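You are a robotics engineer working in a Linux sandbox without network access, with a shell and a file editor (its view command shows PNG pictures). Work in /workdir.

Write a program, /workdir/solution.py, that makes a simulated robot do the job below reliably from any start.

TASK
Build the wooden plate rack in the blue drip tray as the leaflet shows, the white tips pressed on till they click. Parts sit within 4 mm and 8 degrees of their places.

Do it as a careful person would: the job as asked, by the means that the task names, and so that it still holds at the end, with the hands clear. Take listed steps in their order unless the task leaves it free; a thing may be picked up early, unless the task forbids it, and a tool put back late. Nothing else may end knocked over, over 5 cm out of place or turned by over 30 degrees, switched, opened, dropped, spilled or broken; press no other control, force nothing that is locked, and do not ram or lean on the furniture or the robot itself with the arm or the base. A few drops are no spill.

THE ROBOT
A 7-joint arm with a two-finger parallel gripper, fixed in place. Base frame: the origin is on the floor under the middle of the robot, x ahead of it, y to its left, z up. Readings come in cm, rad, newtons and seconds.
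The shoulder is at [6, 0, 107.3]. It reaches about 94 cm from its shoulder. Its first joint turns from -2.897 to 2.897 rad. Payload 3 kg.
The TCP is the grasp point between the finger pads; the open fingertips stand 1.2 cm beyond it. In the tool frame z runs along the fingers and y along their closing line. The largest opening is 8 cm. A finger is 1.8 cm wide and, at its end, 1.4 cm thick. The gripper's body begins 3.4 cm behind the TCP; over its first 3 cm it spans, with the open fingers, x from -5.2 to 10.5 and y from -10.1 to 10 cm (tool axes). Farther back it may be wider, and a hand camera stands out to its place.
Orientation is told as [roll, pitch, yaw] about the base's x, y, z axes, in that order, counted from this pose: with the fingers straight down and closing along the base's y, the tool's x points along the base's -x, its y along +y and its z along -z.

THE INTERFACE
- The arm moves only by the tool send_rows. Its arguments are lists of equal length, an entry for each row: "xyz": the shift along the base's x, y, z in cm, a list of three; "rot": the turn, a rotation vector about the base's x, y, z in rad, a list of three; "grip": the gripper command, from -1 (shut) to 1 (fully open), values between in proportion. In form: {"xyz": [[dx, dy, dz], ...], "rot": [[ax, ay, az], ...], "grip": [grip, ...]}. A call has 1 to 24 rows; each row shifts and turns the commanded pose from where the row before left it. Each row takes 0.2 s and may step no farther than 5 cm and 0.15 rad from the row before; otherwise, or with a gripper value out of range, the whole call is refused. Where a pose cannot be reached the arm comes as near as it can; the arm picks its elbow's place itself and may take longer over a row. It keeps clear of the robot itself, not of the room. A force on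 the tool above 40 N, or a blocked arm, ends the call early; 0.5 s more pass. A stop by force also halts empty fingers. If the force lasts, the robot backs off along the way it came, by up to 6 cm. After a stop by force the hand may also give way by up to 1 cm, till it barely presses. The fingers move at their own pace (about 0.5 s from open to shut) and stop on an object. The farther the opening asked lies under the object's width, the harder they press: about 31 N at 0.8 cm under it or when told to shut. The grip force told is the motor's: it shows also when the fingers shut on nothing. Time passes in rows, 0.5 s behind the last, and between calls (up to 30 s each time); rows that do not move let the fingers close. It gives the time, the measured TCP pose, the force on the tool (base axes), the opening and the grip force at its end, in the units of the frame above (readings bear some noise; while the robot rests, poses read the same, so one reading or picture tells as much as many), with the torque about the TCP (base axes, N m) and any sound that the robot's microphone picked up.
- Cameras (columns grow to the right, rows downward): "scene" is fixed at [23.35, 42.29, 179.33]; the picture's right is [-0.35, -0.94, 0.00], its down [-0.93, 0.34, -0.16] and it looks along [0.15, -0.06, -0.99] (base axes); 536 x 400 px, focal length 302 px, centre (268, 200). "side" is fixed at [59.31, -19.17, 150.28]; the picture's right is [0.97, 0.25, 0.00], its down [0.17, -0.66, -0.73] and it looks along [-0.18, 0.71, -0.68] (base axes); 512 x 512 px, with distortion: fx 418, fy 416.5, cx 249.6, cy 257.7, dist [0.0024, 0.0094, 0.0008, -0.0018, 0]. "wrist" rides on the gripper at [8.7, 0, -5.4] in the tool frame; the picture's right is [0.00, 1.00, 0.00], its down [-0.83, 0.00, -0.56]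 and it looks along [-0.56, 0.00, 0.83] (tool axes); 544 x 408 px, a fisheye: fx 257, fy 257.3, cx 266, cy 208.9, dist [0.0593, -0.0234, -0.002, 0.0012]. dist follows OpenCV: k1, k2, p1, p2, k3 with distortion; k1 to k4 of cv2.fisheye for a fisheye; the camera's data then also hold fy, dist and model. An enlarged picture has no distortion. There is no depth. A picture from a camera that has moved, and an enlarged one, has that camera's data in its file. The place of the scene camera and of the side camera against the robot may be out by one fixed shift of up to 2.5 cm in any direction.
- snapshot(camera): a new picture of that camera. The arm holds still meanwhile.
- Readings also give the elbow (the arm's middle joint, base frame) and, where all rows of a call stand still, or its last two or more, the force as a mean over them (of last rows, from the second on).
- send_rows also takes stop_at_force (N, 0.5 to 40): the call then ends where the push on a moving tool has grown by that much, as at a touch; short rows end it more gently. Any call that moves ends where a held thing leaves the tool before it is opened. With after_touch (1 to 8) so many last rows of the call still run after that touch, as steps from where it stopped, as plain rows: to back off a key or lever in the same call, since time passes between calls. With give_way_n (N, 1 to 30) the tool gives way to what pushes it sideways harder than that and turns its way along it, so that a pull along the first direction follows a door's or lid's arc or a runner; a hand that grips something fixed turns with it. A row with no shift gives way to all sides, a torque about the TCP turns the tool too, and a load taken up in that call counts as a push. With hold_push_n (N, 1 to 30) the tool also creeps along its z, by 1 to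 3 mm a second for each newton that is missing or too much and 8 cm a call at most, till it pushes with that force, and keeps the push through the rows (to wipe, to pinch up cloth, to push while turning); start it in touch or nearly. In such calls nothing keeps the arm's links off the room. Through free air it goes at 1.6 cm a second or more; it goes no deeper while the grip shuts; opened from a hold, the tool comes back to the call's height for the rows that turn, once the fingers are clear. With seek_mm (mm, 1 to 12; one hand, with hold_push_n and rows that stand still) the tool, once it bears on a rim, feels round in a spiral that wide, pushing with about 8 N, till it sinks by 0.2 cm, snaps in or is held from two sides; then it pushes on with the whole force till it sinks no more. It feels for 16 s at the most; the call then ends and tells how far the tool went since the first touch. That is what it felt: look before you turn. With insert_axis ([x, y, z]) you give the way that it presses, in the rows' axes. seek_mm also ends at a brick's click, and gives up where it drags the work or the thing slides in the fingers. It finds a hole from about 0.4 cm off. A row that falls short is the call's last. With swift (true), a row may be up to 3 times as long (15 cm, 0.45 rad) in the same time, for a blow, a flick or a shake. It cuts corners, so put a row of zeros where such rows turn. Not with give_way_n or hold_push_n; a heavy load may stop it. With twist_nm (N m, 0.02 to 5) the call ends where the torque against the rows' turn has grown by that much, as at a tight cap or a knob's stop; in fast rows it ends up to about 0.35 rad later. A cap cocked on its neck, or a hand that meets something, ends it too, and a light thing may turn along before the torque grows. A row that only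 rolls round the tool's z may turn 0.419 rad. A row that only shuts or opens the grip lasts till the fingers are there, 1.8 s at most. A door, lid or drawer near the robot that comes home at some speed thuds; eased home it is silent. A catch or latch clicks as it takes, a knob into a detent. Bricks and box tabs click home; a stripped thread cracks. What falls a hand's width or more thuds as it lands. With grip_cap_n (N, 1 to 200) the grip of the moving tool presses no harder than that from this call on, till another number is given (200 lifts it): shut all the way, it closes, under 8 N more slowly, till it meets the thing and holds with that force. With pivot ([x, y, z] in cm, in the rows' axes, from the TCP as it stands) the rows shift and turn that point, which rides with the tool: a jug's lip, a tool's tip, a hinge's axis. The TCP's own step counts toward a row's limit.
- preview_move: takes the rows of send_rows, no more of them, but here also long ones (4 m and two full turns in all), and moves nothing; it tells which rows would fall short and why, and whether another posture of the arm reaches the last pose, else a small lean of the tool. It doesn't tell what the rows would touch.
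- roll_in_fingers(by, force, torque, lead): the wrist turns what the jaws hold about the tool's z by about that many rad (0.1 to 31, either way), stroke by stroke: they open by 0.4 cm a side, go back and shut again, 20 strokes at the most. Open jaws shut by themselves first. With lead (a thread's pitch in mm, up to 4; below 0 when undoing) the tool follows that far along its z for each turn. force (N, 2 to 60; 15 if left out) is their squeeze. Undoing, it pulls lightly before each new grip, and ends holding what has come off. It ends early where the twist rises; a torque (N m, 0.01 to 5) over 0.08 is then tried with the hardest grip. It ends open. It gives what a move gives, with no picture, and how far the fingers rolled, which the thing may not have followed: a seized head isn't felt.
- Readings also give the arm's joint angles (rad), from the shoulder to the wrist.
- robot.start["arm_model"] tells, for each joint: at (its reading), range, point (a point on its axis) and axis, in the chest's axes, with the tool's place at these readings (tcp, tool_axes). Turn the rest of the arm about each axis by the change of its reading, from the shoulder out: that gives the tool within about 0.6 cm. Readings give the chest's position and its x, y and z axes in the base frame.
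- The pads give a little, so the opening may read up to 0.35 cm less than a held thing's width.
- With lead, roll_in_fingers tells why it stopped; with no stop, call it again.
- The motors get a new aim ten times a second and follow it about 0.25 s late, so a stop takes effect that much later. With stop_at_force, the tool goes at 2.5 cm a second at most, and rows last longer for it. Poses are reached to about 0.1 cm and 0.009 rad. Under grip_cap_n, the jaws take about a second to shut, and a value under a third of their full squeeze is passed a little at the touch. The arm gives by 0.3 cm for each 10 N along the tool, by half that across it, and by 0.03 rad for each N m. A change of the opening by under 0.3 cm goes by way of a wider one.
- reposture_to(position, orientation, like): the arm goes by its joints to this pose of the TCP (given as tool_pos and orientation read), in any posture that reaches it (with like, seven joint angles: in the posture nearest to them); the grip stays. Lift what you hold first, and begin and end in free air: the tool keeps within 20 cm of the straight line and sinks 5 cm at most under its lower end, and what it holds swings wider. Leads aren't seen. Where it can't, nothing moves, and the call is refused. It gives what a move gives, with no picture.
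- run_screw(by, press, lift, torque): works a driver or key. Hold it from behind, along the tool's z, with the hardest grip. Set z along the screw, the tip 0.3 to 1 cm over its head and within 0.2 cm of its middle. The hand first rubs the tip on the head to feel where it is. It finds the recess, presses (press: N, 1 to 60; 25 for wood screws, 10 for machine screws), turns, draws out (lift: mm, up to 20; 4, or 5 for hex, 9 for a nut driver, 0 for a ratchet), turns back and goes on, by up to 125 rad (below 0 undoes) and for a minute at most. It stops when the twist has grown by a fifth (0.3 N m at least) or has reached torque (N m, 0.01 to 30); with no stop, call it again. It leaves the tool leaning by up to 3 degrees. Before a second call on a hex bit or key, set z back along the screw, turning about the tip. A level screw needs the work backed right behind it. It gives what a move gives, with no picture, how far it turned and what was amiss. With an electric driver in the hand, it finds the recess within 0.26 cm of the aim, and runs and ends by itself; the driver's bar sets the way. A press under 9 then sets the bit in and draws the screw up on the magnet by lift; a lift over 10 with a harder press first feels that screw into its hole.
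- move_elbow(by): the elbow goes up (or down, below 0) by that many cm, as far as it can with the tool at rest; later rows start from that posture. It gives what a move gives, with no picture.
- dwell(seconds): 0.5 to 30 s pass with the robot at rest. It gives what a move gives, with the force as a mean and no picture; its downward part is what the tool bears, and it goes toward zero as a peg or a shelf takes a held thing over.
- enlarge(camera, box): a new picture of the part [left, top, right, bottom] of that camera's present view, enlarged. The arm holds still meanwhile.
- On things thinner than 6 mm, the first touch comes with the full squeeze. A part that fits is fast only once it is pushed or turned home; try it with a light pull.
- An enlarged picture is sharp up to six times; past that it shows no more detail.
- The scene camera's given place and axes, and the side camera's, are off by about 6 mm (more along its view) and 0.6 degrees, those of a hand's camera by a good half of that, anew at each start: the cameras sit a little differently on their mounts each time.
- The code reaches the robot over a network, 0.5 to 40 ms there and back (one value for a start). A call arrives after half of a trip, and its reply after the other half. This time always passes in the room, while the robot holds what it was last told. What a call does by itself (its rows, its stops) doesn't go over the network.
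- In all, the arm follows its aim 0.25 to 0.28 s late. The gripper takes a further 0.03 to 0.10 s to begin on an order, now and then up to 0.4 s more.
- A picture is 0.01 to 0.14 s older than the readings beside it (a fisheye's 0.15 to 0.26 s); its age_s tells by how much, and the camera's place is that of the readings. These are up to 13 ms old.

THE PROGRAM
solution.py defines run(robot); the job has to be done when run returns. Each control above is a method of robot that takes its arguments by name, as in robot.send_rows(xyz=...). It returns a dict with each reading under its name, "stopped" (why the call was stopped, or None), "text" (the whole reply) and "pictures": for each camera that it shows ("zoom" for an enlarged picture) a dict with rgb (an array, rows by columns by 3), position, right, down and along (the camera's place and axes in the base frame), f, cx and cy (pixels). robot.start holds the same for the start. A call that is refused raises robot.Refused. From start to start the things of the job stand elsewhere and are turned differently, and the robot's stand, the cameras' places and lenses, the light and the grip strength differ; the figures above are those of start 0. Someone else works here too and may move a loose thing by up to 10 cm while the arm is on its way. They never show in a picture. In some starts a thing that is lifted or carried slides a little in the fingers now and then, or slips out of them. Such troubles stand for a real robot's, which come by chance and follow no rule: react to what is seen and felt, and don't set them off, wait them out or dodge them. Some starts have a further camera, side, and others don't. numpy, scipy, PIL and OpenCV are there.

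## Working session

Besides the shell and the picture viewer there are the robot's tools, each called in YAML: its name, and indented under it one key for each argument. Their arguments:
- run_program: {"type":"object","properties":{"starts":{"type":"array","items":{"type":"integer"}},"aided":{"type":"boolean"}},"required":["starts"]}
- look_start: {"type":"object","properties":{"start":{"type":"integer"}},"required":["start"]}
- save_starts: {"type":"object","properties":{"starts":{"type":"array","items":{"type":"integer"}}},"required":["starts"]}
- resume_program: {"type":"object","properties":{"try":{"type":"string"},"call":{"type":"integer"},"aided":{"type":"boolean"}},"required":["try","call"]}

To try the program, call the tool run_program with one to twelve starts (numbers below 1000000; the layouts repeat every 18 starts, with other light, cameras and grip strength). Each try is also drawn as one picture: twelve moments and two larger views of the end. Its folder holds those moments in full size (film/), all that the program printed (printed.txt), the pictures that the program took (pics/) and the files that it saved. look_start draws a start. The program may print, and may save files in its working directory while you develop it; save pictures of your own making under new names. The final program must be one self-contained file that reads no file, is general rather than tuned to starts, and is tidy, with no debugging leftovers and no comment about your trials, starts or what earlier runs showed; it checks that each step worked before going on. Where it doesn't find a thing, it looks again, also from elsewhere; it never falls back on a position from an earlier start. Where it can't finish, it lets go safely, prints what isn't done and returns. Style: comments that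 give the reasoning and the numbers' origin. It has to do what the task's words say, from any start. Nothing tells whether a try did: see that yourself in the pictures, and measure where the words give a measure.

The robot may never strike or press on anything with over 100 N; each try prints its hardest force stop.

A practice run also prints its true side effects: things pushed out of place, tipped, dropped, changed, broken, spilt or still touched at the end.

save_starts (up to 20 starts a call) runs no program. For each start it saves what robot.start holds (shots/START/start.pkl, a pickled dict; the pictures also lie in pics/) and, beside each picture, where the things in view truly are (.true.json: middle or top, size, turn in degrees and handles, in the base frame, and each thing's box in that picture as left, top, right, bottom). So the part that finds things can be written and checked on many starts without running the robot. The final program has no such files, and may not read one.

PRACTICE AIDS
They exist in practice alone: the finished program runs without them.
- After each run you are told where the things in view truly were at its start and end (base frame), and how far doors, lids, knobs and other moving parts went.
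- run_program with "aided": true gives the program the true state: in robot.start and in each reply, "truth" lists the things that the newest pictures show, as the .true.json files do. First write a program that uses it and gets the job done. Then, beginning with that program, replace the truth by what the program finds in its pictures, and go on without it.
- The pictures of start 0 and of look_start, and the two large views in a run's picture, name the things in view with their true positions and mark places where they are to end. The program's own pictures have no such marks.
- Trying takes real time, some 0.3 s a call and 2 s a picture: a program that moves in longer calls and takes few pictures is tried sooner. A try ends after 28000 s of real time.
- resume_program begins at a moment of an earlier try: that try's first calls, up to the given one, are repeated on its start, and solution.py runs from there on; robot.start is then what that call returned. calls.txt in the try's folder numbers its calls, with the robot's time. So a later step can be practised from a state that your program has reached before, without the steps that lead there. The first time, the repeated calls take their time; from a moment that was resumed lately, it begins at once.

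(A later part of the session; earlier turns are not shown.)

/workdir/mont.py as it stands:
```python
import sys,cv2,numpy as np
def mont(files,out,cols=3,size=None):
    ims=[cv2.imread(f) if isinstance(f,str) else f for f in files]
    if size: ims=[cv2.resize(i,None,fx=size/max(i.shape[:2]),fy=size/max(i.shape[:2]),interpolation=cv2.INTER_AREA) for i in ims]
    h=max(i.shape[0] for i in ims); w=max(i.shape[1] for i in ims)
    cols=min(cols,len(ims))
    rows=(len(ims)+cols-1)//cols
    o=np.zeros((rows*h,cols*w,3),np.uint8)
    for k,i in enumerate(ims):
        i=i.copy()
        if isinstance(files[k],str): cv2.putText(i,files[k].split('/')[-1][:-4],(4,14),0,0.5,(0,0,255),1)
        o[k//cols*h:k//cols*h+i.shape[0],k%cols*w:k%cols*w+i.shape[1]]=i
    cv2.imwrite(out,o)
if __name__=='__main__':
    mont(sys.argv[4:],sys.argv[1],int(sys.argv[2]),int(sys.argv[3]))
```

```bash
cd /workdir && cat src/i_hands.py
```

```text
# ---------------------------------------------------------------------------------------------
# Picking and placing

class Place:
    """Where a part is to go: at a spot on its hosts, or in the base frame if it has none.

    A host is a thing, or another place and so the part in that. depth is how far the part sinks in.
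    """

    def __init__(self, name, kind, under, spot, depth=0.0, quarters=0):
        self.name, self.kind, self.under, self.spot, self.depth = name, kind, under, spot, depth
        self.rest = rolled(kind, quarters) if quarters else Pose()
        self.part = None

    @property
    def hosts(self):
        return [host.part if isinstance(host, Place) else host for host in self.under]

    def pose(self):
        if len(self.hosts) == 2:  # a rail goes from pin to pin
            left, right = (host.pose(self.spot) for host in self.hosts)
            return flat(*(left + right) / 2, np.arctan2(*(right - left)[1::-1]))
        return (self.hosts[0].pose if self.hosts else Pose()) * flat(*self.spot) * self.rest


def least_turn(a, b):
    """The least turn that takes the direction a to b."""
    axis = np.cross(a, b)
    return rot(unit(axis) * np.arctan2(np.linalg.norm(axis), a @ b))


GIVE = 0.03  # cm along the tool for each N, from the data sheet


class Hands:
    """Takes parts and puts them down, by sight and by touch."""

    def __init__(self, robot):
        self.robot = robot
        self.arm = Arm(robot)
        self.scene = Scene(robot, self.arm)
        self.reserve = 0.25  # the room that a plan keeps for a grip that comes out a little off

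    def site(self, part, pose, things=None, reserve=None):
        reserve = self.reserve if reserve is None else reserve
        return Site(self.arm, self.scene.bench, things or self.scene.things, part, pose, reserve)

    def plan(self, part, *poses, limit=np.inf):
        """choose_grip for a part that is to be held at all these poses."""
        return choose_grip(part.kind, [(self.site(part, pose), pose) for pose in poses], limit)

    # ----- moving

    def hang(self, hand):
        """How far the hand, or what it holds, reaches under the TCP."""
        arm = self.arm
        points = corners_of(sum(hand_solids(arm.opening), []))
        swing = 0.0
        if arm.held:
            points = np.vstack([points, arm.seat(corners_of(arm.held.solids))])
            if arm.held.kind in BARS:  # held off its middle, it may dip at one end
                swing = np.clip(4 * (np.hypot(*arm.seat.inv().p[:2]) - 1), 0, 10)
        return swing - (points @ hand.R[2]).min()

    def above(self, hand):
        """The pose over this one at which the hand and its load pass over all things."""
        tops = [t.corners()[:, 2].max() for t in self.scene.things if t.kind != "leaflet" and t is not self.arm.held]
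        top = max(tops + [self.scene.bench.top + STAND_FLOOR + PEG_H])
        return hand.raised(max(top + self.hang(hand) + 2.5 - hand.p[2], 0))

    def travel(self, goal):
        """Goes up, across and to rest over the goal."""
        start = self.above(self.arm.pose)
        self.scene.fly(self.above(goal), start if start.p[2] > self.arm.pose.p[2] + 0.5 else None)

    def feel_down(self, goal, force, fine):
        """Goes to the goal and gives up at a touch; over the last `fine` cm at 1 cm a second."""
        arm = self.arm
        if fine and arm.pose.p[2] - goal.p[2] > fine + 0.3:
            if not arm.move(goal.raised(fine), step=0.5, stop_at_force=force):
                return False
        return arm.move(goal, step=0.2 if fine else 0.5, rest=1 if fine else 3, stop_at_force=force)

    def lower(self, goal, fine=0.0):
        """Goes down to the goal through what should be free air. False if it isn't."""
        # The jolt of starting can pass for a touch; a real one comes again at the same height.
        height = np.inf
        while not self.feel_down(goal, 5, fine):
            note("touch", goal.local(self.arm.pose.p), self.arm.reply["contact_force"])
            if self.arm.pose.p[2] > height - 0.3:
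                return False
            height = self.arm.pose.p[2]
        return True

    # ----- picking

    def sight(self, part, view):
        """Measures a part that is to be picked. False if it isn't where it was."""
        scene = self.scene
        if part.home and part.home.kind in ("stand", "tray"):
            scene.measure(part.home, [view])
        if part.kind in BARS:
            scan_along(part, [view], scene.things)
        share, count = scene.measure(part, [view], 0.1 if part.home else 0.2)
        note("sight", part.kind, share, count)
        return matches(part, share, count)

    def reach_for(self, part, goal):
        """Brings the open hand over the part, for a grip that also serves at goal()."""
        arm, scene = self.arm, self.scene
        for _ in range(5):
            _, grip, hand, opening = self.plan(part, part.pose, goal())
            if grip is None:
                raise Cramped(f"there is no way to take the {part.kind}")
            before, arm.opening = part.pose, opening
            self.travel(hand)
            view = scene.snapshot()
            scene.refresh(view)
            seen, moved = self.sight(part, view), part.gone_from(before) > 1.5
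            if seen and not moved:
                hand = part.pose * before.inv() * hand
                if np.isfinite(self.site(part, part.pose, reserve=0).judge(hand, grip, part.pose)[0]):
                    return grip, hand
            elif not moved:
                self.look_for(part)
        if part.kind in RODS:
            raise Lost(part, "is not in its hole")
        raise Trouble(f"the {part.kind} does not stay in sight")

    def approach(self, part, goal):
        """Brings the fingers to the part. Returns the grip and the hand's pose for it."""
        arm = self.arm
        grip, hand = self.reach_for(part, goal)
        note("pick", part.kind, grip.pose.p, hand_angles(grip.pose), arm.opening, arm.slack(hand), arm.twist(hand))
        near = hand.raised(part.corners()[:, 2].max() + 2.4 - hand.p[2])
        if not (arm.move(Pose((*near.p[:2], arm.pose.p[2]), near.R)) and self.lower(near)):
            raise Trouble(f"the hand touched something over the {part.kind}")
        # A last look from close by, since a loose thing may be moved at any time.
        before = part.pose
        if not self.sight(part, self.scene.snapshot()) or part.gone_from(before) > 0.8:
            raise Trouble(f"the {part.kind} is no longer where it was")
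        note("near", before.local(part.pose.p), rotvec(before.R.T @ part.pose.R)[2])
        near, hand = (part.pose * before.inv() * pose for pose in (near, hand))
        # Round a lying rod, the fingertips may just touch the bench.
        if not (arm.trim(near, 0.08) and (self.lower(hand, 0.6) or arm.pose.p[2] < hand.p[2] + 0.15)):
            raise Trouble(f"the hand touched something on its way to the {part.kind}")
        return grip, hand

    def pick(self, part, goal):
        arm = self.arm
        grip, hand = self.approach(part, goal)
        opening = arm.opening
        arm.grip(0.0)
        note("grip", arm.width, arm.reply["grasp_force"], arm.reply["contact_force"], hand.local(arm.pose.p))
        if abs(arm.width - grip.width + 0.1) > 0.35:
            arm.grip(opening)
            raise Trouble(f"the fingers did not close on the {part.kind}")
        part.pose = min(alike(part.kind, part.pose), key=lambda pose: np.abs((pose * grip.pose).R - hand.R).sum())
        if grip.span > grip.width:  # the fingers have squared it up
            square = np.cross(hand.R[:, 1], part.pose.R[:, 1])
            turn = least_turn(part.pose.R[:, 2], unit(square * (square @ part.pose.R[:, 2])))
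            part.pose = Pose(part.centre, turn) * Pose(-part.centre) * part.pose
        # The fingers have centred the part between them.
        seat = arm.pose.inv() * part.pose
        seat.p[1] = hand.local(part.pose.p)[1]
        part.settle_on(None)
        arm.hold(part, seat)

    def look_for(self, part):
        """Looks round for a part, or for what it stands in, that is not where it was."""
        scene, root = self.scene, part
        if part.quarters:
            raise Lost(part, "is not where it lay")
        while root.home:
            root = root.home
        self.travel(self.arm.pose)
        views = []
        for twist in (0.0, 1.2, -1.2):
            views.append(scene.view_from(scene.station(root.pose.p, 34, 0.2, twist)))
            if scene.follow(root, views):
                note("followed", root.kind, root.pose.p)
                return
        if root.kind in ("tray", "stand"):
            raise Trouble(f"the {root.kind} is not to be seen")
        raise Lost(root, "is not where it was")

    def look_round(self, point, thing=None):
        """Views of a point on the bench from three sides; enlarged, if they are to show one thing."""
        scene, views = self.scene, []
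        self.travel(self.arm.pose)
        for twist in (-1.5, 0.0, 1.5):
            scene.fly(scene.station(np.append(point[:2], scene.bench.top), 32, 0.35, twist))
            views.append(scene.enlarge(np.vstack([thing.corners() + 2, thing.corners() - 2])) if thing
                         else scene.snapshot())
        return views

    def recover(self, part):
        """Looks for a lost part: where it was last known, then all over the bench."""
        scene = self.scene
        self.arm.opening = 8.0  # wide open, the fingers hide the least
        for point in (part.centre, *scene.tray.pose([(0, -4, 0), (-28, -4, 0), (28, -4, 0)])):
            views = self.look_round(point)
            scene.refresh(views[1])  # the fall may have shifted something else
            if scene.seek(part, views, point) and scene.seek(part, self.look_round(part.centre, part), part.centre):
                note("recovered", part.kind, part.quarters, part.centre, part.pose.R[2])
                scene.lost.remove(part)
                scene.things.append(part)
                return
        part.settle_on(None)
        print(f"The lost {part.kind} is not to be seen.")

    def stroke(self, poses):
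        """Presses the shut fingertips on a part with some 5 N at the first pose, and goes through the others."""
        arm, start = self.arm, poses[0]
        arm.opening = 0.0
        self.travel(start)
        if not (self.lower(start.raised(0.6)) and arm.trim(start.raised(0.6))):
            raise Trouble("the hand touched something over a fallen part")
        self.feel_down(start.raised(-0.5), 2.5, 9)
        sink = arm.pose.p[2] - start.p[2] - 5 * GIVE
        note("stroke", sink)
        arm.move(start.raised(sink), rest=1)
        arm.move(*[pose.raised(sink) for pose in poses[1:]], step=0.4, stop_at_force=20)

    # ----- placing

    def check_seat(self, views):
        """Measures how the held part sits in the fingers: as gripped, slid down, or also turned.

        True if one of these matches the pictures.
        """
        arm, part = self.arm, self.arm.held
        tool, results = views[-1].tool, []
        level = Pose(tool.p, tool.R @ rot((0, hand_angles(tool)[1], 0)).T)  # its z points down
        # One camera hardly tells depth, so a freer fit has to match clearly better to be believed.
        # Each way is (slide downward, spread of the fit, penalty).
        ways = [(0.0, (0.08, 0.03, 0.08, 0.005, 0.01, 0.01), 0.0),
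                (0.0, (0.5, 0.03, 0.7, 0.005, 0.12, 0.01), 0.12)]
        slides = (0.35, 0.7, 1.05) + (-0.35, -0.7) * (part.kind in RODS)  # a rim can push a rod up
        ways += [(slide, (0.08, 0.03, 0.15, 0.005, 0.01, 0.01), 0.06) for slide in slides]
        if part.kind == "foot" and arm.width < 1:  # held by a pin, it can also turn about that
            ways.append((0.0, (0.1, 0.03, 0.5, 0.005, 0.04, 0.12), 0.09))
        for slide, spread, penalty in ways:
            part.pose = (tool * arm.seat).raised(-slide)
            share, count = locate(Freedom([part], level, spread), views, self.scene.things)
            results.append((share - penalty, tool.inv() * part.pose))
        share, seat = max(results, key=lambda result: result[0])
        note("seat", part.kind, [(r[0], r[1].p - arm.seat.p, rotvec(r[1].R @ arm.seat.R.T)[1]) for r in (results[0], (share, seat))], count)
        arm.hold(part, seat if share > MATCH else arm.seat)
        return share > MATCH

    def present_grip(self):
        grip = Grip((0, 0, 0), 0, 0, self.arm.width + 0.1)
        grip.pose = self.arm.seat.inv()
        return grip

    def hand_for(self, pose):
        """The best pose of the hand that puts the held part there, and the opening to let go with."""
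        part = self.arm.held
        _, hand, opening = self.site(part, pose, reserve=0).best(self.present_grip(), pose)
        if hand is None:
            raise Trouble(f"the {part.kind} cannot be put down as it is held")
        return hand, opening

    def aim(self, pose):
        """The pose of the hand nearest to the present one that puts the held part there."""
        arm, part = self.arm, self.arm.held
        now = arm.pose * arm.seat
        if part.kind in ROUND:
            pose = Pose(pose.p, least_turn(now.R[:, 2], pose.R[:, 2]) @ now.R)
        else:
            pose = max(alike(part.kind, pose), key=lambda p: p.R[:, 0] @ now.R[:, 0])
        return pose * arm.seat.inv()

    def measure_hosts(self, place, views):
        """True if all that the part is to go into shows where it was."""
        shares = []
        for host in place.hosts:
            old = host.pose
            shares.append(self.scene.measure_well(host, views))
            note("host", host.kind, shares[-1], old.local(host.pose.p), rotvec(old.R.T @ host.pose.R))
        return all(share >= MATCH or count < 12 for share, count in shares)

    def carry_to(self, place):
        """Brings the held part over its place, as that lies now. Returns the opening to let go with."""
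        scene = self.scene
        for _ in range(4):
            before = place.pose()
            hand, opening = self.hand_for(before)
            self.travel(hand)
            view = scene.snapshot()
            scene.refresh(view)
            if np.linalg.norm(place.pose().p - before.p) > 1.0:
                continue
            if place.hosts and place.hosts[0].home:  # each push shifts the light tray a little
                scene.measure(scene.tray, [view])
            if self.measure_hosts(place, [view]):
                return opening
            self.look_for(place.hosts[0])
        raise Trouble(f"the place of the {place.name} does not stay in sight")

    def line_up(self, place):
        """Measures part and place close together. Returns the hand's pose with the part seated."""
        arm, scene, part = self.arm, self.scene, self.arm.held
        # From 2 cm over the mouth, the camera sees past the part's lower end into it.
        over = self.aim(place.pose()).raised(place.depth + 2.0)
        if arm.pose.p[2] > over.p[2]:
            clear = arm.move(Pose((*over.p[:2], arm.pose.p[2]), over.R)) and self.lower(over)
        else:
            clear = arm.move(arm.pose.raised(over.p[2] - arm.pose.p[2]), over, step=1.0, rest=3)
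        if not clear:
            raise Trouble(f"the {part.kind} touched something over its place")
        near = np.vstack([part.corners(), place.pose()([(x, y, 0) for x in (-2.5, 2.5) for y in (-2.5, 2.5)])])
        views = [scene.snapshot() if part.kind in BARS else scene.enlarge(near)]
        if not self.check_seat(views) and place.depth:
            raise Trouble(f"the {part.kind} does not sit in the fingers as it should")
        if not self.measure_hosts(place, views):
            raise Trouble(f"the place of the {place.name} is not where it was")
        return self.aim(place.pose())

    def push(self, hand, force):
        """Lowers the part till it bears with this force. Returns how far it stays over its seat."""
        arm = self.arm
        self.feel_down(hand.raised(-0.7 - 2 * GIVE * force), force, 9)
        note("down", force, arm.pose.p - hand.p, arm.reply["contact_force"], rotvec(arm.pose.R @ hand.R.T))
        return arm.pose.p[2] - hand.p[2]

    def feel_round(self, radius):
        """Bears on the rim with some 7 N and goes round a small circle, so that the part drops in."""
        middle = self.arm.pose.raised(-7 * GIVE)
        circle = [middle.shifted(radius * np.array([np.cos(a), np.sin(a), 0])) for a in np.arange(11) * np.pi / 5]
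        self.arm.move(*circle, middle, rest=1)

    def insert(self, hand, place, radius):
        """Sets the part into its place. True if it is home."""
        arm = self.arm
        mouth = hand.raised(place.depth + 0.4)
        arm.move(mouth.raised(1.2))
        if self.lower(mouth):
            arm.trim(mouth, 0.06)
        note("mouth", mouth.local(arm.pose.p), rotvec(arm.pose.R @ mouth.R.T), arm.reply["contact_force"])
        if not place.depth:
            return abs(self.push(hand, 4)) < 0.6
        # A foot that misses its channel stands 0.4 high on a rib; the others stay higher still.
        home = 0.25 if place.kind == "foot" else 0.45
        arm.sounds = ""
        short = self.push(hand, 10)
        if short > home:
            self.feel_round(radius)
            short = self.push(hand, 14)
        if place.kind == "tip":
            for force in (16, 24, 34):
                if "snap" not in arm.sounds and short > -0.9:
                    short = self.push(hand, force)
            return "snap" in arm.sounds
        return -0.8 < short < home  # deeper than that, it has gone past its place

    def put(self, place):
        """Puts the held part at the place and lets go."""
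        arm, part = self.arm, self.arm.held
        opening = self.carry_to(place)
        if not any(self.insert(self.line_up(place), place, radius) for radius in (0.12, 0.2, 0.3)):
            raise Trouble(f"the {place.name} did not go in")
        pose = self.aim(place.pose()) * arm.seat
        if arm.reply["contact_force"][2] > 5:
            arm.move(arm.pose.raised(GIVE * arm.reply["contact_force"][2]))
        arm.hold(None)
        arm.grip(opening)
        part.pose = pose
        part.settle_on(place.hosts[0] if place.hosts else None)
        self.travel(arm.pose)
```

```bash
cd /workdir && cat src/j_job.py dbg.py slip.py
```

```text
# ---------------------------------------------------------------------------------------------
# The job

TRIES = 6


def lay_out(tray):
    """The places of all parts, in the leaflet's order."""
    sides = ("left", "right")
    feet = [Place(f"{side} foot", "foot", [tray], (x, 0, TRAY_FLOOR), TRAY_WALL - TRAY_FLOOR)
            for side, x in zip(sides, (-FOOT_X, FOOT_X))]
    rails = [Place(f"{row} rail", "rail", feet, (0, y, FOOT_H), PIN_H)
             for row, y in (("front", FRONT_PIN_Y), ("back", BACK_PIN_Y))]
    dowels = [Place(f"dowel {k + 1} of the {rail.name}", "dowel", [rail], hole, RAIL_HOLE)
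              for rail in rails[::-1] for k, hole in enumerate(HOLES["rail"])]
    pegs = [Place(f"{side} peg", "peg", [foot], HOLES["foot"][0], FOOT_HOLE) for side, foot in zip(sides, feet)]
    tips = [Place(f"{side} tip", "tip", [peg], SHOULDER, SPIGOT_H) for side, peg in zip(sides, pegs)]
    cup = Place("cup", "cup", [tray], (0, RING_Y, TRAY_FLOOR), RING_TOP - TRAY_FLOOR)
    return feet + rails + dowels + pegs + tips + [cup]


class Job(Hands):
    def __init__(self, robot):
        super().__init__(robot)
        self.places = []
        self.drawn = np.zeros(3)  # how far the hand has slid the tray from where it stood

    # ----- making room

    def spots(self, part, taken):
        """Places at which a part can be set aside, the handiest first. Cells in `taken` stay free."""
        scene, bench = self.scene, self.scene.bench
        if part.kind in RODS:
            for stand, hole in scene.free_holes("stand"):
                if not bench.read(taken, stand.pose(hole)):
                    yield Place(part.kind, part.kind, [stand], hole, STAND_H - STAND_FLOOR)
            if not part.quarters:
                return
        taken = taken | bench.covered([t for t in scene.things if t is not part and t.kind != "leaflet"])
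        gaps = bench.gaps(taken)
        half = np.abs(rolled(part.kind, part.quarters).R @ part.solids[0][1])
        radius = half[:2].min()
        spine = np.linspace(-1, 1, 13)[:, None] * (*(half[:2] - 0.6 * radius) * (half[:2] > radius), 0)
        radius += 1.0 * bool(part.quarters)  # for a foot's pins, and to roll in
        grid = bench.chart.points(0)[::4, ::4].reshape(-1, 3)
        distance = np.linalg.norm(grid - part.pose.p, axis=1)
        room, reach = (7.0, 64) if part.kind in RODS else (2.6, 72)  # a lying rod needs a low, tilted hand
        stretch = np.maximum(np.linalg.norm((grid - self.arm.shoulder)[:, :2], axis=1) - reach, 0)
        yaws = np.radians([0] if part.kind in ROUND else np.arange(0, 180 if part.kind == "rail" else 360, 7.5))
        yaws, costs = yaws + scene.tray.pose.yaw, []
        for yaw in yaws:
            points = grid[:, None] + spine @ rot(UP * yaw).T
            edge, gap = (bench.read(m, points).min(1) - radius for m in (bench.room, gaps))
            cost = 0.1 * distance + 0.4 * stretch + np.maximum(room - gap, 0) + np.maximum(2.0 - edge, 0)
            costs.append(np.where((edge > 0.8) & (gap > 0.8), cost, np.inf))
        costs = np.array(costs)
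        for _ in range(60):
            turn, cell = np.unravel_index(costs.argmin(), costs.shape)
            if not np.isfinite(costs[turn, cell]):
                return
            yield Place(part.kind, part.kind, [], (*grid[cell], yaws[turn]), quarters=part.quarters)
            costs[np.ix_(np.abs(wrap(yaws - yaws[turn])) < 0.35, np.linalg.norm(grid - grid[cell], axis=1) < 5)] = np.inf

    def onward(self, part, pose, goal):
        """The cost of going on from a spot: to the goal, or first to standing the part up."""
        if not quarters_of(part.kind, pose):
            return self.plan(part, pose, goal or pose)[0]
        if part.kind in BARS:
            return self.plan_roll(part, pose)[0]
        # A rod is stood up by taking it with the hand tilted one way and tilting that the other way.
        site = self.site(part, pose)
        steep = [grip for grip in grips(part.kind, 1) if is_fair(grip.pose) and grip.pose.p[2] > 0.7 * DOWEL_H]
        return 15 + min(grip.cost + site.best(grip, pose)[0] for grip in steep)

    def find_spot(self, part, goal, taken):
        """A spot that the part can be brought to, and from there on to the goal."""
        found = []
        for spot in self.spots(part, self.scene.bench.covered([]) if taken is None else taken):
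            pose = spot.pose()
            if part is self.arm.held:
                cost = self.site(part, pose, reserve=0.1).best(self.present_grip(), pose)[0]
            else:
                cost = self.plan(part, part.pose, pose)[0]
            if np.isfinite(cost):
                cost += self.onward(part, pose, goal)
            if np.isfinite(cost):
                found.append((cost + 0.5 * len(found), spot))
                if len(found) == 4:
                    break
        if not found:
            raise Cramped(f"there is no room to set the {part.kind} aside")
        note("spot", part.kind, [f[0] for f in found])
        return min(found, key=lambda f: f[0])[1]

    def set_aside(self, part, goal=None, taken=None):
        spot = self.find_spot(part, goal, taken)
        if part is not self.arm.held:
            self.pick(part, spot.pose)
        self.put(spot)

    def free_up(self, part):
        """Sets aside the neighbour that keeps the hand from the part."""
        scene = self.scene
        movable = [t for t in scene.all("foot", "rail", "dowel", "peg", "tip", "cup") if t is not part and not self.is_built_in(t)]
        for other in sorted(movable, key=lambda t: np.linalg.norm(t.pose.p - part.pose.p))[:4]:
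            site = self.site(part, part.pose, [t for t in scene.things if t is not other])
            if choose_grip(part.kind, [(site, part.pose)])[1] and self.plan(other, other.pose)[1]:
                return self.set_aside(other, taken=scene.bench.gaps(scene.bench.covered([part])) < 7)
        raise Cramped(f"there is no way to take the {part.kind}")

    def plan_roll(self, part, pose):
        """The cheapest (cost, poses of the hand) to tip a bar that lies at this pose a quarter turn toward upright.

        The tilted fingertips press on its leading top edge and follow that edge's arc. Part way
        round, the bar's lower edge skids back, and it lies on its next face about 1.3 cm further on.
        """
        bench, (middle, half, _) = self.scene.bench, part.solids[0]
        axis, best, lean = pose.R[:, half.argmax()], (np.inf, None), 0.25
        height = 2 * np.abs(pose.R[2]) @ half
        if abs(axis[2]) > 0.04 or abs(pose(middle)[2] - height / 2 - bench.top) > 0.25:
            return best
        gaps = bench.gaps(bench.covered([t for t in self.scene.things if t is not part and t.kind != "leaflet"]))
        site, body = self.site(part, pose), pose(surface(part.kind)[surface(part.kind)[:, 2] <= 2 * half[2]])
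        for way in (unit(np.cross(axis, UP)), unit(np.cross(UP, axis))):
            landing = body + 1.6 * way
            if way @ pose.R[:, 2] > 0.5 or bench.read(gaps, landing).min() == 0 or bench.read(bench.room, landing).min() < 0.6:
                continue
            for by, side in itertools.product((-2.6, 3.6) if part.kind == "foot" else (0, -4, 4), (1, -1)):
                pivot = pose(middle) + by * axis + way * (np.abs(way @ pose.R) @ half) - UP * height / 2
                R = hand_pose(pivot, np.arctan2(*(side * way)[1::-1]), side * lean).R
                onward = np.cross(UP, way)  # the bar turns about this
                # At first the edge touches the tips' flat 0.35 from its rear; then that rear touches the bar's top.
                hands = [Pose(pivot + rot(onward * a) @ UP * height - rot(onward * max(a, lean)) @ way * 0.35
                              + rot(onward * lean) @ (0.9 * way + 1.2 * UP), R) for a in np.linspace(0, 1.05, 22)]
                cost = 0.2 * abs(by) + max(site.judge(hand, SHUT, pose)[0] for hand in hands[::10])
                if cost < best[0]:
                    best = cost, hands
        return best

    def sweep(self, shift):
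        """The cells that the tray passes over on a shift, and the loose things that are in its way."""
        tray, bench = self.scene.tray, self.scene.bench
        swept = bench.covered([Thing("tray", tray.pose.shifted(k * shift)) for k in np.linspace(0, 1, 6)])
        gaps, before = bench.gaps(swept), bench.gaps(bench.covered([tray]))
        # A finger has to fit between the tray and a loose rail. What gets no nearer is not in the way.
        return swept, [t for t in self.scene.all(*LOOSE) if t.home is None and bench.read(gaps, t.points()).min()
                       < min(2.0 if t.kind == "rail" else 0.6, bench.read(before, t.points()).min() - 0.3)]

    def plan_shift(self, needs):
        """The shift of the tray that makes the needs, each (kind, pose), easiest to reach; or None."""
        scene, tray = self.scene, self.scene.tray
        fixed = [t for t in scene.things if t.kind in ("tray", "leaflet", "stand") or t.home]
        start, best = tray.pose, (np.inf, None)
        for y, x in itertools.product(-np.arange(12.0), (0, -2, 2, -4, 4)):
            shift = start.R @ (x, y, 0)
            # Sliding is a step that can fail, so it has to save about 0.3 rad of tilt at each need.
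            # Drawn sideways by its ring, the tray tends to swing round behind it.
            cost = (3 + 0.3 * abs(y) + 0.8 * abs(x)) * bool(x or y)
            if cost >= best[0]:
                continue
            swept, in_way = self.sweep(shift)
            if shift.any() and ((scene.bench.room[swept] == 0).mean() > 0.01 or any(t.kind == "stand" for t in in_way)):
                continue
            cost += 4 * len(in_way)
            tray.move_to(start.shifted(shift))
            for kind, pose in needs:
                pose = pose.shifted(shift)
                cost += choose_grip(kind, [(self.site(Thing(kind, pose), pose, fixed), pose)])[0]
            tray.move_to(start)
            if cost < best[0]:
                best = cost, shift
        note("shift", best)
        return best[1]

    def slide_tray(self, shift):
        """Clears the way and slides the tray over the bench, with the fingertips inside its ring.

        Squeezed from outside, the round ring could shoot out of the fingers.
        """
        arm, scene, tray = self.arm, self.scene, self.scene.tray
        swept, in_way = self.sweep(shift)
        for thing in in_way:
            self.set_aside(thing, taken=scene.bench.gaps(swept) < 1.3)
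        before = tray.pose
        _, start = self.approach(scene.ring, lambda: scene.ring.pose.shifted(shift))
        if np.linalg.norm(tray.pose.p - before.p) > 1.0:
            raise Trouble("the tray is no longer where it was")
        play = 0.6 * unit(shift)  # of the fingers in the ring
        # The laden tray slides with under 10 N, so 20 N means that it has met something.
        arm.move(start.shifted(shift + play), step=0.3, rest=1, stop_at_force=20)
        note("slid", arm.pose.p - start.p, shift, arm.reply["contact_force"])
        arm.move(arm.pose.shifted(-play), rest=1)
        slid = (arm.pose.p - start.p) * (1, 1, 0)
        self.drawn += slid
        tray.move_to(tray.pose.shifted(slid))
        self.travel(arm.pose)
        view = scene.snapshot()
        # The ring is about where the hand left it, but the tray may have turned about it.
        old = tray.pose
        locate(Freedom([tray, *tray.riders], scene.ring.pose, (0.4, 0.4, 0, 0, 0, 0.06)), [view], scene.things)
        if not matches(tray, *scene.measure(tray, [view])):
            self.look_for(tray)
        note("tray after", old.local(tray.pose.p), tray.pose.yaw - old.yaw)
        if np.linalg.norm(slid - shift) > 1.0:
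            raise Trouble("the tray did not slide all the way")

    def make_room(self, place):
        """Draws the tray nearer if the place, or a dowel's in a rail, is hard to reach."""
        pose = place.pose()
        needs = [(place.kind, pose)]
        if place.kind == "rail":
            needs += [("dowel", pose * flat(*hole)) for hole in HOLES["rail"][::4]]
        shift = self.plan_shift(needs)
        if shift is not None and shift.any():
            self.slide_tray(shift)

    def return_tray(self):
        """Pushes the tray back to 2.5 cm from where it stood; the front holes stay in easy reach there."""
        if np.linalg.norm(self.drawn) > 3.8:
            self.slide_tray(2.5 * unit(self.drawn) - self.drawn)

    # ----- one part

    def is_built_in(self, part):
        return any(part is place.part for place in self.places)

    def choose(self, place):
        """The free part that is easiest to bring to the place, and whether one grip will do."""
        free = [t for t in self.scene.all(place.kind) if not self.is_built_in(t)]
        if not free:
            raise Trouble(f"no {place.kind} is left in sight")
        # What has fallen goes first if it can be taken, since it may lie in the way.
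        free = [t for t in free if t.quarters and self.plan(t, t.pose)[1]] or free
        goal, tray = place.pose(), self.scene.tray.pose.p
        # Of two rails, the one next to the tray goes first: that frees the way for the tray.
        costs = [self.plan(t, t.pose, goal)[0] + (1.0 if t.kind == "rail" else 0.05) * np.linalg.norm(
            np.cross(t.pose.p - tray, t.pose.R[:, 0]) if t.kind == "rail" else t.pose.p - goal.p) for t in free]
        if np.isfinite(min(costs)):
            return free[np.argmin(costs)], True
        return min(free, key=lambda t: self.plan(t, t.pose)[0]), False

    def prepare(self, part, place):
        """One step toward a state in which a single grip takes the part to the place."""
        hands = part.kind in BARS and part.quarters and self.plan_roll(part, part.pose)[1]
        if hands:
            self.stroke(hands)
            self.scene.lose(part)
            self.recover(part)
        elif self.plan(part, part.pose)[1]:
            self.set_aside(part, place.pose())
        else:
            self.free_up(part)

    def bring(self, place):
        arm = self.arm
        if arm.held:  # after a failed try, a fresh grip gives a known seat
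            self.set_aside(arm.held, place.pose())
        for part in [t for t in self.scene.lost if t.kind == place.kind]:
            self.recover(part)
        goal = place.pose()
        if place.name == "back rail" or not np.isfinite(self.plan(Thing(place.kind, goal), goal)[0]):
            self.make_room(place)
        for _ in range(8):
            part, at_once = self.choose(place)
            if at_once:
                break
            self.prepare(part, place)
        self.pick(part, place.pose)
        self.put(place)
        if not self.is_in_place(part, [self.scene.snapshot()]):
            raise Lost(part, f"does not show as the {place.name}")
        place.part = part

    def shows_in_place(self, part, views):
        put = part.pose
        if part.kind == "foot" and not part.riders:
            scan_along(part, views, self.scene.things)
        share, count = self.scene.measure_well(part, views)
        note("after", part.kind, share, count, put.local(part.pose.p), rotvec(put.R.T @ part.pose.R)[2])
        # The play in the fits lets a tip stand 0.3 cm off, and the picture may err by as much.
        there = matches(part, share, count) and part.gone_from(put) < 0.7
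        if part.kind in ROUND or not there:  # a hole tells a place better than a picture does
            part.move_to(put)
        return there

    def is_in_place(self, part, views):
        """True if the part shows where it was put: in these views, or else in close-ups from three sides."""
        if self.shows_in_place(part, views):
            return True
        scene = self.scene
        views = self.look_round(part.pose.p, part)
        scene.measure(scene.tray, views, 0.3)
        return self.shows_in_place(part, views)

    def attempt(self, step, *arguments):
        """Does a step; after trouble it goes clear and tries again."""
        self.reserve = 0.25
        for tried in range(TRIES):
            try:
                if tried and self.scene.bench:
                    self.travel(self.arm.pose)
                return step(*arguments)
            except (Trouble, self.robot.Refused) as trouble:
                print(f"Trouble: {trouble}.")
                note("TROUBLE", trouble)
                if isinstance(trouble, Lost):
                    self.scene.lose(trouble.part)
                elif isinstance(trouble, Cramped):
                    self.reserve *= 0.4
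        raise GivenUp

    # ----- the leaflet's steps

    def build(self):
        self.attempt(self.scene.survey)
        self.places = lay_out(self.scene.tray)
        for place in self.places:
            note("=====", place.name, self.arm.reply["clock"])
            self.attempt(self.bring, place)
            if place.name.startswith("dowel 5"):
                with contextlib.suppress(GivenUp):  # the rack can be built wherever the tray stands
                    self.attempt(self.return_tray)

    def let_go(self):
        """Puts down what the hand still holds: at a free spot if it can, else on what is under it."""
        arm = self.arm
        with contextlib.suppress(GivenUp):
            self.attempt(lambda: arm.held and self.set_aside(arm.held))
        if arm.held:
            self.lower(arm.pose.raised(self.scene.bench.top + self.hang(arm.pose) - arm.pose.p[2]))
            arm.hold(None)
            arm.grip(arm.width + 1)

    def inspect(self):
        """Looks at the rack from three sides. Returns the names of the parts that are not in it."""
        views = self.look_round(self.scene.tray.pose.p)
        self.scene.measure(self.scene.tray, views)
        return [place.name for place in self.places if not (place.part and self.is_in_place(place.part, views))]

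    def work(self):
        """Builds as much as it can and ends with the hand empty and high. Returns what is not done."""
        with contextlib.suppress(GivenUp):
            self.build()
        if not self.places:
            return ["the whole rack"]
        for step in (self.let_go, self.return_tray):
            with contextlib.suppress(GivenUp):
                self.attempt(step)
        missing = ["the tray's return"] * int(np.linalg.norm(self.drawn) > 5)
        try:
            return self.attempt(self.inspect) + missing
        except GivenUp:
            return [place.name for place in self.places if not place.part] + missing + ["the last check"]


def run(robot):
    missing = Job(robot).work()
    print("Not done: " + ", ".join(missing) + "." if missing else "The rack is built.")

import time, pickle, traceback, os
np.set_printoptions(precision=2,suppress=True,linewidth=250)
def _f(x):
    if isinstance(x,(float,np.floating)): return f'{x:.2f}'
    if isinstance(x,np.ndarray): return '['+' '.join(f'{v:.3f}' if abs(v)<.1 else f'{v:.2f}' for v in x.ravel())+']'
    if isinstance(x,(list,tuple)): return '('+' '.join(_f(v) for v in x)+')'
    return str(x)
LOG=open('notes.txt','w')
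def note(*a): LOG.write(f'{Spy.n:3d} '+' '.join(_f(x) for x in a)+'\n'); LOG.flush()
class Spy:
    n=0; views=[]; job=None; recs=[]; truth={}
    def __init__(s,r): s.r=r; s.start=r.start; s.Refused=r.Refused
    def flush(s):
        for n,v in Spy.views:
            sc=Spy.job.scene; im=np.ascontiguousarray(v.picture['rgb'][:,:,::-1]).copy()
            for t in sc.things:
                P,_=visible_edges(t,v,sc.things)
                for u,w in v.project(t.pose(P)): cv2.circle(im,(int(round(u*16)),int(round(w*16))),8,(0,0,255),-1,cv2.LINE_AA,4)
            cv2.imwrite(f'o{n:04d}.jpg',im)
            Spy.recs.append((n,v.picture,v.tool.p,v.opening,(sc.mount.told.p,sc.mount.told.R,sc.mount.true.p,sc.mount.true.R),[(t.kind,t.pose.p,t.pose.R,sc.things.index(t.home) if t.home in sc.things else -1) for t in sc.things],sc.things.index(sc.arm.held) if sc.arm.held in sc.things else -1))
        Spy.views=[]
    def __getattr__(s,k):
        f=getattr(s.r,k)
        def g(**kw):
            if k not in('snapshot','enlarge'): s.flush()
            Spy.n+=1; r=f(**kw)
            if r.get('stopped') and 'as much as was asked' not in r['stopped']: note('   stopped:',r['stopped'],r['width'],r['tool_pos'])
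            if r.get('truth') is not None and k in('snapshot','enlarge'): Spy.truth[Spy.n]=r['truth']
            extra=set(r)-{'stopped','text','clock','tool_pos','orientation','contact_force','torque','width','grasp_force','joint angles','elbow','pictures','chest position','chest axes','mean force','truth'}
            extra={x for x in extra if not x.startswith(('joints allow','stopped in row'))} if k not in('snapshot','enlarge') else 0
            if extra: note('   extra',{k:r[k] for k in extra})
            return r
        return g
_vi=View.__init__
def _init(s,*a,**k):
    _vi(s,*a,**k)
    if s.mount and Spy.n: Spy.views.append((Spy.n,s))
View.__init__=_init
def run(robot):
    t0=time.time(); spy=Spy(robot); job=Spy.job=Job(spy)
    try: print('missing',job.work())
    except Exception: traceback.print_exc(limit=-3,file=LOG); print(traceback.format_exc(limit=-1))
    spy.flush(); pickle.dump(Spy.truth,open('truth.pkl','wb')); pickle.dump(Spy.recs,open('recs.pkl','wb')); LOG.flush()
    print('done',sum(p.part is not None for p in job.places),'real',round(time.time()-t0),'cpu',round(time.process_time()))

# practice harness: lets parts slip out on purpose during the lift
SLIP={'foot':.6,'rail':.6,'dowel':.35,'peg':.3}
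_pick=Hands.pick; _send=Arm.send; _st={'arm':False,'n':0,'rng':None}
def pick(self,part,goal):
    _pick(self,part,goal)
    if _st['rng'] is None: _st['rng']=np.random.default_rng(int(self.robot.start['pictures']['wrist']['rgb'].sum()%100000))
    if not hasattr(part,'drops'):
        part.drops=1; _st['arm']=_st['rng'].random()<SLIP.get(part.kind,0)
def send(self,rows,**o):
    if _st['arm'] and self.held and len(rows)>=6:
        _st['arm']=False; k=int(_st['rng'].integers(2,5)); rows=(rows+[(np.zeros(3),np.zeros(3))]*3)[:k+4]
        g=[-1.0]*k+[(self.width+.7)/4-1]*2+[-1.0]*2
        self.read(self.robot.send_rows(xyz=[[float(v) for v in r[0]] for r in rows],rot=[[float(v) for v in r[1]] for r in rows],grip=g))
        note('DROP',self.held.kind,k,self.width); return _send(self,[(np.zeros(3),np.zeros(3))])
    return _send(self,rows,**o)
Hands.pick=pick; Arm.send=send
_att=Job.attempt
def attempt(self,step,*a):
    try: return _att(self,step,*a)
    except GivenUp:
        if not(a and a[0].kind in('dowel',)): raise
        note('GIVENUP',a[0].name); self.let_go()
        self.scene.lost.clear(); a[0].part=Thing(a[0].kind,a[0].pose())
        for t in self.scene.all('dowel'):
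            if t.quarters: t.kind='stray'
Job.attempt=attempt
for D in (SOLIDS,CIRCLES,CHAMFERS): D['stray']=D['dowel']
```

```bash
cd /workdir && grep -n "=====\|TROUBLE\|DROP" runs/022_start72/notes.txt | tail -30; echo; awk '/right peg/{f=1} f' runs/022_start72/notes.txt | cut -c1-220 | head -120
```

```text
73: 95 ===== front rail 264.60
81:105 DROP rail 2 0.00
82:106 TROUBLE the rail has slipped out of the fingers
123:144 ===== back rail 402.40
146:179 ===== dowel 1 of the back rail 473.90
158:199 ===== dowel 2 of the back rail 510.30
170:220 ===== dowel 3 of the back rail 546.20
176:230 DROP dowel 2 0.02
177:231 TROUBLE the dowel has slipped out of the fingers
230:266 ===== dowel 4 of the back rail 633.00
242:287 ===== dowel 5 of the back rail 670.00
248:297 DROP dowel 2 0.01
249:298 TROUBLE the dowel has slipped out of the fingers
312:349 ===== dowel 1 of the front rail 781.10
324:372 ===== dowel 2 of the front rail 817.60
336:394 ===== dowel 3 of the front rail 853.10
348:413 ===== dowel 4 of the front rail 887.60
361:436 ===== dowel 5 of the front rail 927.30
367:446 DROP dowel 4 0.01
368:447 TROUBLE the dowel has slipped out of the fingers
435:488 ===== left peg 1019.60
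447:507 ===== right peg 1050.30
459:528 ===== left tip 1084.30
472:549 ===== right tip 1116.10
486:579 TROUBLE the tip does not show as the right tip
495:609 TROUBLE no tip is left in sight
504:639 TROUBLE no tip is left in sight
513:669 TROUBLE no tip is left in sight
522:699 TROUBLE no tip is left in sight
531:729 TROUBLE no tip is left in sight

507 ===== right peg 1050.30
509 sight peg 0.65 135.00
509 pick peg [0.000 0.000 9.90] [0.000 0.000 0.000] 2.80 9.67 0.05
512 sight peg 0.69 135.00
512 near [0.028 0.010 0.000] -0.00
516 grip 0.92 33.40 (-0.20 -0.60 0.20) [-0.074 0.15 -0.002]
518 host foot (0.69 93.00) [-0.000 0.12 0.000] [-0.000 0.000 -0.003]
521 seat peg ((0.87 [0.060 0.028 -0.014] 0.00) (0.87 [0.060 0.028 -0.014] 0.00)) 96.00
521 host foot (0.85 71.00) [-0.022 0.028 0.000] [-0.000 0.000 -0.001]
524 mouth [-0.002 -0.054 0.017] [0.000 0.007 0.000] (-0.30 -0.40 -0.20)
525 down 10 [0.080 0.023 -0.007] (-0.50 -0.20 2.30) [0.002 0.000 0.000]
528 after peg 0.66 137.00 [-0.032 0.013 0.000] -0.00
528 ===== left tip 1084.30
530 sight tip 0.52 68.00
530 pick tip [0.000 0.000 1.40] [0.000 0.000 0.000] 3.40 25.34 -0.05
534 sight tip 0.57 65.00
534 near [-0.045 0.045 0.000] 0.00
538 grip 1.52 32.90 (-0.30 0.00 -0.60) [0.034 -0.036 -0.062]
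540 host peg (0.62 137.00) [0.006 -0.019 0.000] [-0.000 -0.000 0.000]
543 seat tip ((0.63 [-0.038 0.034 -0.023] -0.00) (0.63 [-0.038 0.034 -0.023] -0.00)) 46.00
543 host peg (0.84 96.00) [0.026 0.031 -0.000] [0.000 0.000 0.000]
545 mouth [0.032 -0.001 -0.073] [-0.007 0.000 0.000] (0.40 1.10 1.10)
546    extra {'heard': 'snap'}
546 down 10 [0.11 0.032 -0.12] (-1.40 0.10 1.30) [-0.001 0.002 -0.000]
549 after tip 0.55 68.00 [-0.12 -0.028 0.000] 0.00
549 ===== right tip 1116.10
551 sight tip 0.48 67.00
551 pick tip [0.000 0.000 1.68] [0.000 0.50 0.000] 3.40 2.89 2.20
555 sight tip 0.58 67.00
555 near [0.032 -0.069 0.000] 0.00
558 grip 1.51 32.90 (0.80 -0.40 0.40) [0.056 0.095 -0.012]
561 host peg (0.57 128.00) [0.041 0.053 -0.000] [-0.000 -0.000 -0.000]
564 seat tip ((0.80 [0.023 0.042 0.000] -0.00) (0.80 [0.023 0.042 0.000] -0.00)) 40.00
564 host peg (0.88 110.00) [-0.014 0.025 0.000] [0.000 0.000 0.000]
568 mouth [-0.10 0.025 0.068] [0.001 -0.001 0.000] (-0.20 -0.30 0.70)
569    extra {'heard': 'snap'}
569 down 10 [0.13 0.12 -0.089] (0.10 -0.90 2.20) [-0.003 0.007 0.001]
572 after tip 0.27 67.00 [0.000 0.000 -0.000] 0.00
579 after tip 0.21 204.00 [0.000 -0.000 -0.000] 0.00
579 TROUBLE the tip does not show as the right tip
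587 guess 0.18 204.00 0 [54.31 43.11 86.50] [0.000 -0.000 1.00]
594 guess 0.23 198.00 0 [54.32 42.97 86.50] [0.000 -0.000 1.00]
594   start 0 True 0.12 [54.80 37.68 74.70]
594 guess 0.15 186.00 0 [54.80 37.66 74.70] [0.000 0.000 1.00]
601 guess 0.00 0.00 0 [54.20 42.92 86.50] [0.000 -0.000 1.00]
609 guess 0.16 173.00 0 [54.16 42.98 86.50] [0.000 -0.000 1.00]
609   start 0 True 0.24 [48.91 42.56 74.70]
609 guess 0.27 145.00 0 [48.92 42.54 74.70] [0.000 0.000 1.00]
609 TROUBLE no tip is left in sight
617 guess 0.16 204.00 0 [54.32 43.05 86.50] [0.000 -0.000 1.00]
624 guess 0.21 198.00 0 [54.27 42.94 86.50] [0.000 -0.000 1.00]
624   start 0 True 0.13 [54.65 37.63 74.70]
624 guess 0.17 186.00 0 [54.65 37.61 74.70] [0.000 0.000 1.00]
631 guess 0.00 0.00 0 [54.20 42.92 86.50] [0.000 -0.000 1.00]
639 guess 0.20 164.00 0 [53.97 42.86 86.50] [0.000 -0.000 1.00]
639   start 0 True 0.20 [48.89 42.56 74.70]
639 guess 0.23 151.00 0 [48.88 42.57 74.70] [0.000 0.000 1.00]
639 TROUBLE no tip is left in sight
647 guess 0.16 204.00 0 [54.33 43.08 86.50] [0.000 -0.000 1.00]
654 guess 0.24 198.00 0 [54.28 42.97 86.50] [0.000 -0.000 1.00]
654   start 0 True 0.15 [54.82 37.82 74.70]
654 guess 0.18 183.00 0 [54.82 37.79 74.70] [0.000 0.000 1.00]
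661 guess 0.00 0.00 0 [54.20 42.92 86.50] [0.000 -0.000 1.00]
669 guess 0.19 166.00 0 [54.06 43.01 86.50] [0.000 -0.000 1.00]
669   start 0 True 0.22 [75.18 15.99 74.70]
669 guess 0.28 202.00 0 [75.17 16.00 74.70] [0.000 0.000 1.00]
669 TROUBLE no tip is left in sight
677 guess 0.18 204.00 0 [54.35 43.09 86.50] [0.000 -0.000 1.00]
684 guess 0.24 198.00 0 [54.27 42.95 86.50] [0.000 -0.000 1.00]
684   start 0 True 0.12 [54.78 37.75 74.70]
684 guess 0.15 183.00 0 [54.77 37.71 74.70] [0.000 0.000 1.00]
691 guess 0.00 0.00 0 [54.20 42.92 86.50] [0.000 -0.000 1.00]
699 guess 0.19 169.00 0 [53.95 42.88 86.50] [0.000 -0.000 1.00]
699   start 0 True 0.25 [48.71 42.78 74.70]
699 guess 0.29 144.00 0 [48.69 42.80 74.70] [0.000 0.000 1.00]
699 TROUBLE no tip is left in sight
707 guess 0.17 204.00 0 [54.26 43.03 86.50] [0.000 -0.000 1.00]
714 guess 0.22 198.00 0 [54.26 42.95 86.50] [0.000 -0.000 1.00]
714   start 0 True 0.16 [54.77 37.75 74.70]
714 guess 0.19 183.00 0 [54.78 37.73 74.70] [0.000 0.000 1.00]
721 guess 0.00 0.00 0 [54.20 42.92 86.50] [0.000 -0.000 1.00]
729 guess 0.18 165.00 0 [54.10 42.95 86.50] [0.000 -0.000 1.00]
729   start 0 True 0.23 [48.59 42.58 74.70]
729 guess 0.28 144.00 0 [48.57 42.58 74.70] [0.000 0.000 1.00]
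729 TROUBLE no tip is left in sight
736 after foot 0.59 280.00 [-0.007 0.057 -0.000] 0.00
736 after foot 0.58 290.00 [0.044 -0.039 -0.000] -0.00
736 after rail 0.63 588.00 [-0.067 0.14 0.000] -0.00
736 after rail 0.74 591.00 [-0.009 0.099 0.000] -0.00
736 after dowel 0.62 198.00 [0.081 -0.025 0.000] 0.00
736 after dowel 0.56 261.00 [0.039 -0.061 -0.000] 0.00
736 after dowel 0.54 261.00 [0.076 -0.047 0.000] -0.00
736 after dowel 0.59 261.00 [0.063 -0.049 -0.000] 0.00
736 after dowel 0.56 261.00 [0.033 0.011 -0.000] -0.00
736 after dowel 0.47 260.00 [0.031 -0.028 0.000] 0.00
736 after dowel 0.46 261.00 [0.040 -0.056 0.000] -0.00
736 after dowel 0.43 261.00 [0.098 -0.063 0.000] 0.00
736 after dowel 0.37 261.00 [0.050 0.004 0.000] 0.00
736 after dowel 0.51 233.00 [0.024 0.017 -0.000] -0.00
736 after peg 0.70 186.00 [-0.032 0.006 0.000] -0.00
736 after peg 0.31 411.00 [-0.000 0.000 0.000] -0.00
744 after peg 0.27 417.00 [-0.000 0.000 0.000] 0.00
744 after tip 0.49 199.00 [-0.18 -0.031 0.000] -0.00
```

```bash
cd /workdir && ls runs/022_start72 | head -20; ls runs/022_start72/o05[5-8]*.jpg; python3 mont.py m.png 2 700 runs/022_start72/o0564.jpg runs/022_start72/o0572.jpg runs/022_start72/o0577.jpg runs/022_start72/o0579.jpg
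```

```text
calls.txt
film
film.png
notes.txt
o0002.jpg
o0004.jpg
o0006.jpg
o0008.jpg
o0010.jpg
o0012.jpg
o0014.jpg
o0016.jpg
o0018.jpg
o0020.jpg
o0022.jpg
o0024.jpg
o0026.jpg
o0029.jpg
o0034.jpg
o0038.jpg
runs/022_start72/o0551.jpg
runs/022_start72/o0555.jpg
runs/022_start72/o0561.jpg
runs/022_start72/o0564.jpg
runs/022_start72/o0572.jpg
runs/022_start72/o0575.jpg
runs/022_start72/o0577.jpg
runs/022_start72/o0579.jpg
runs/022_start72/o0583.jpg
runs/022_start72/o0585.jpg
runs/022_start72/o0587.jpg
```

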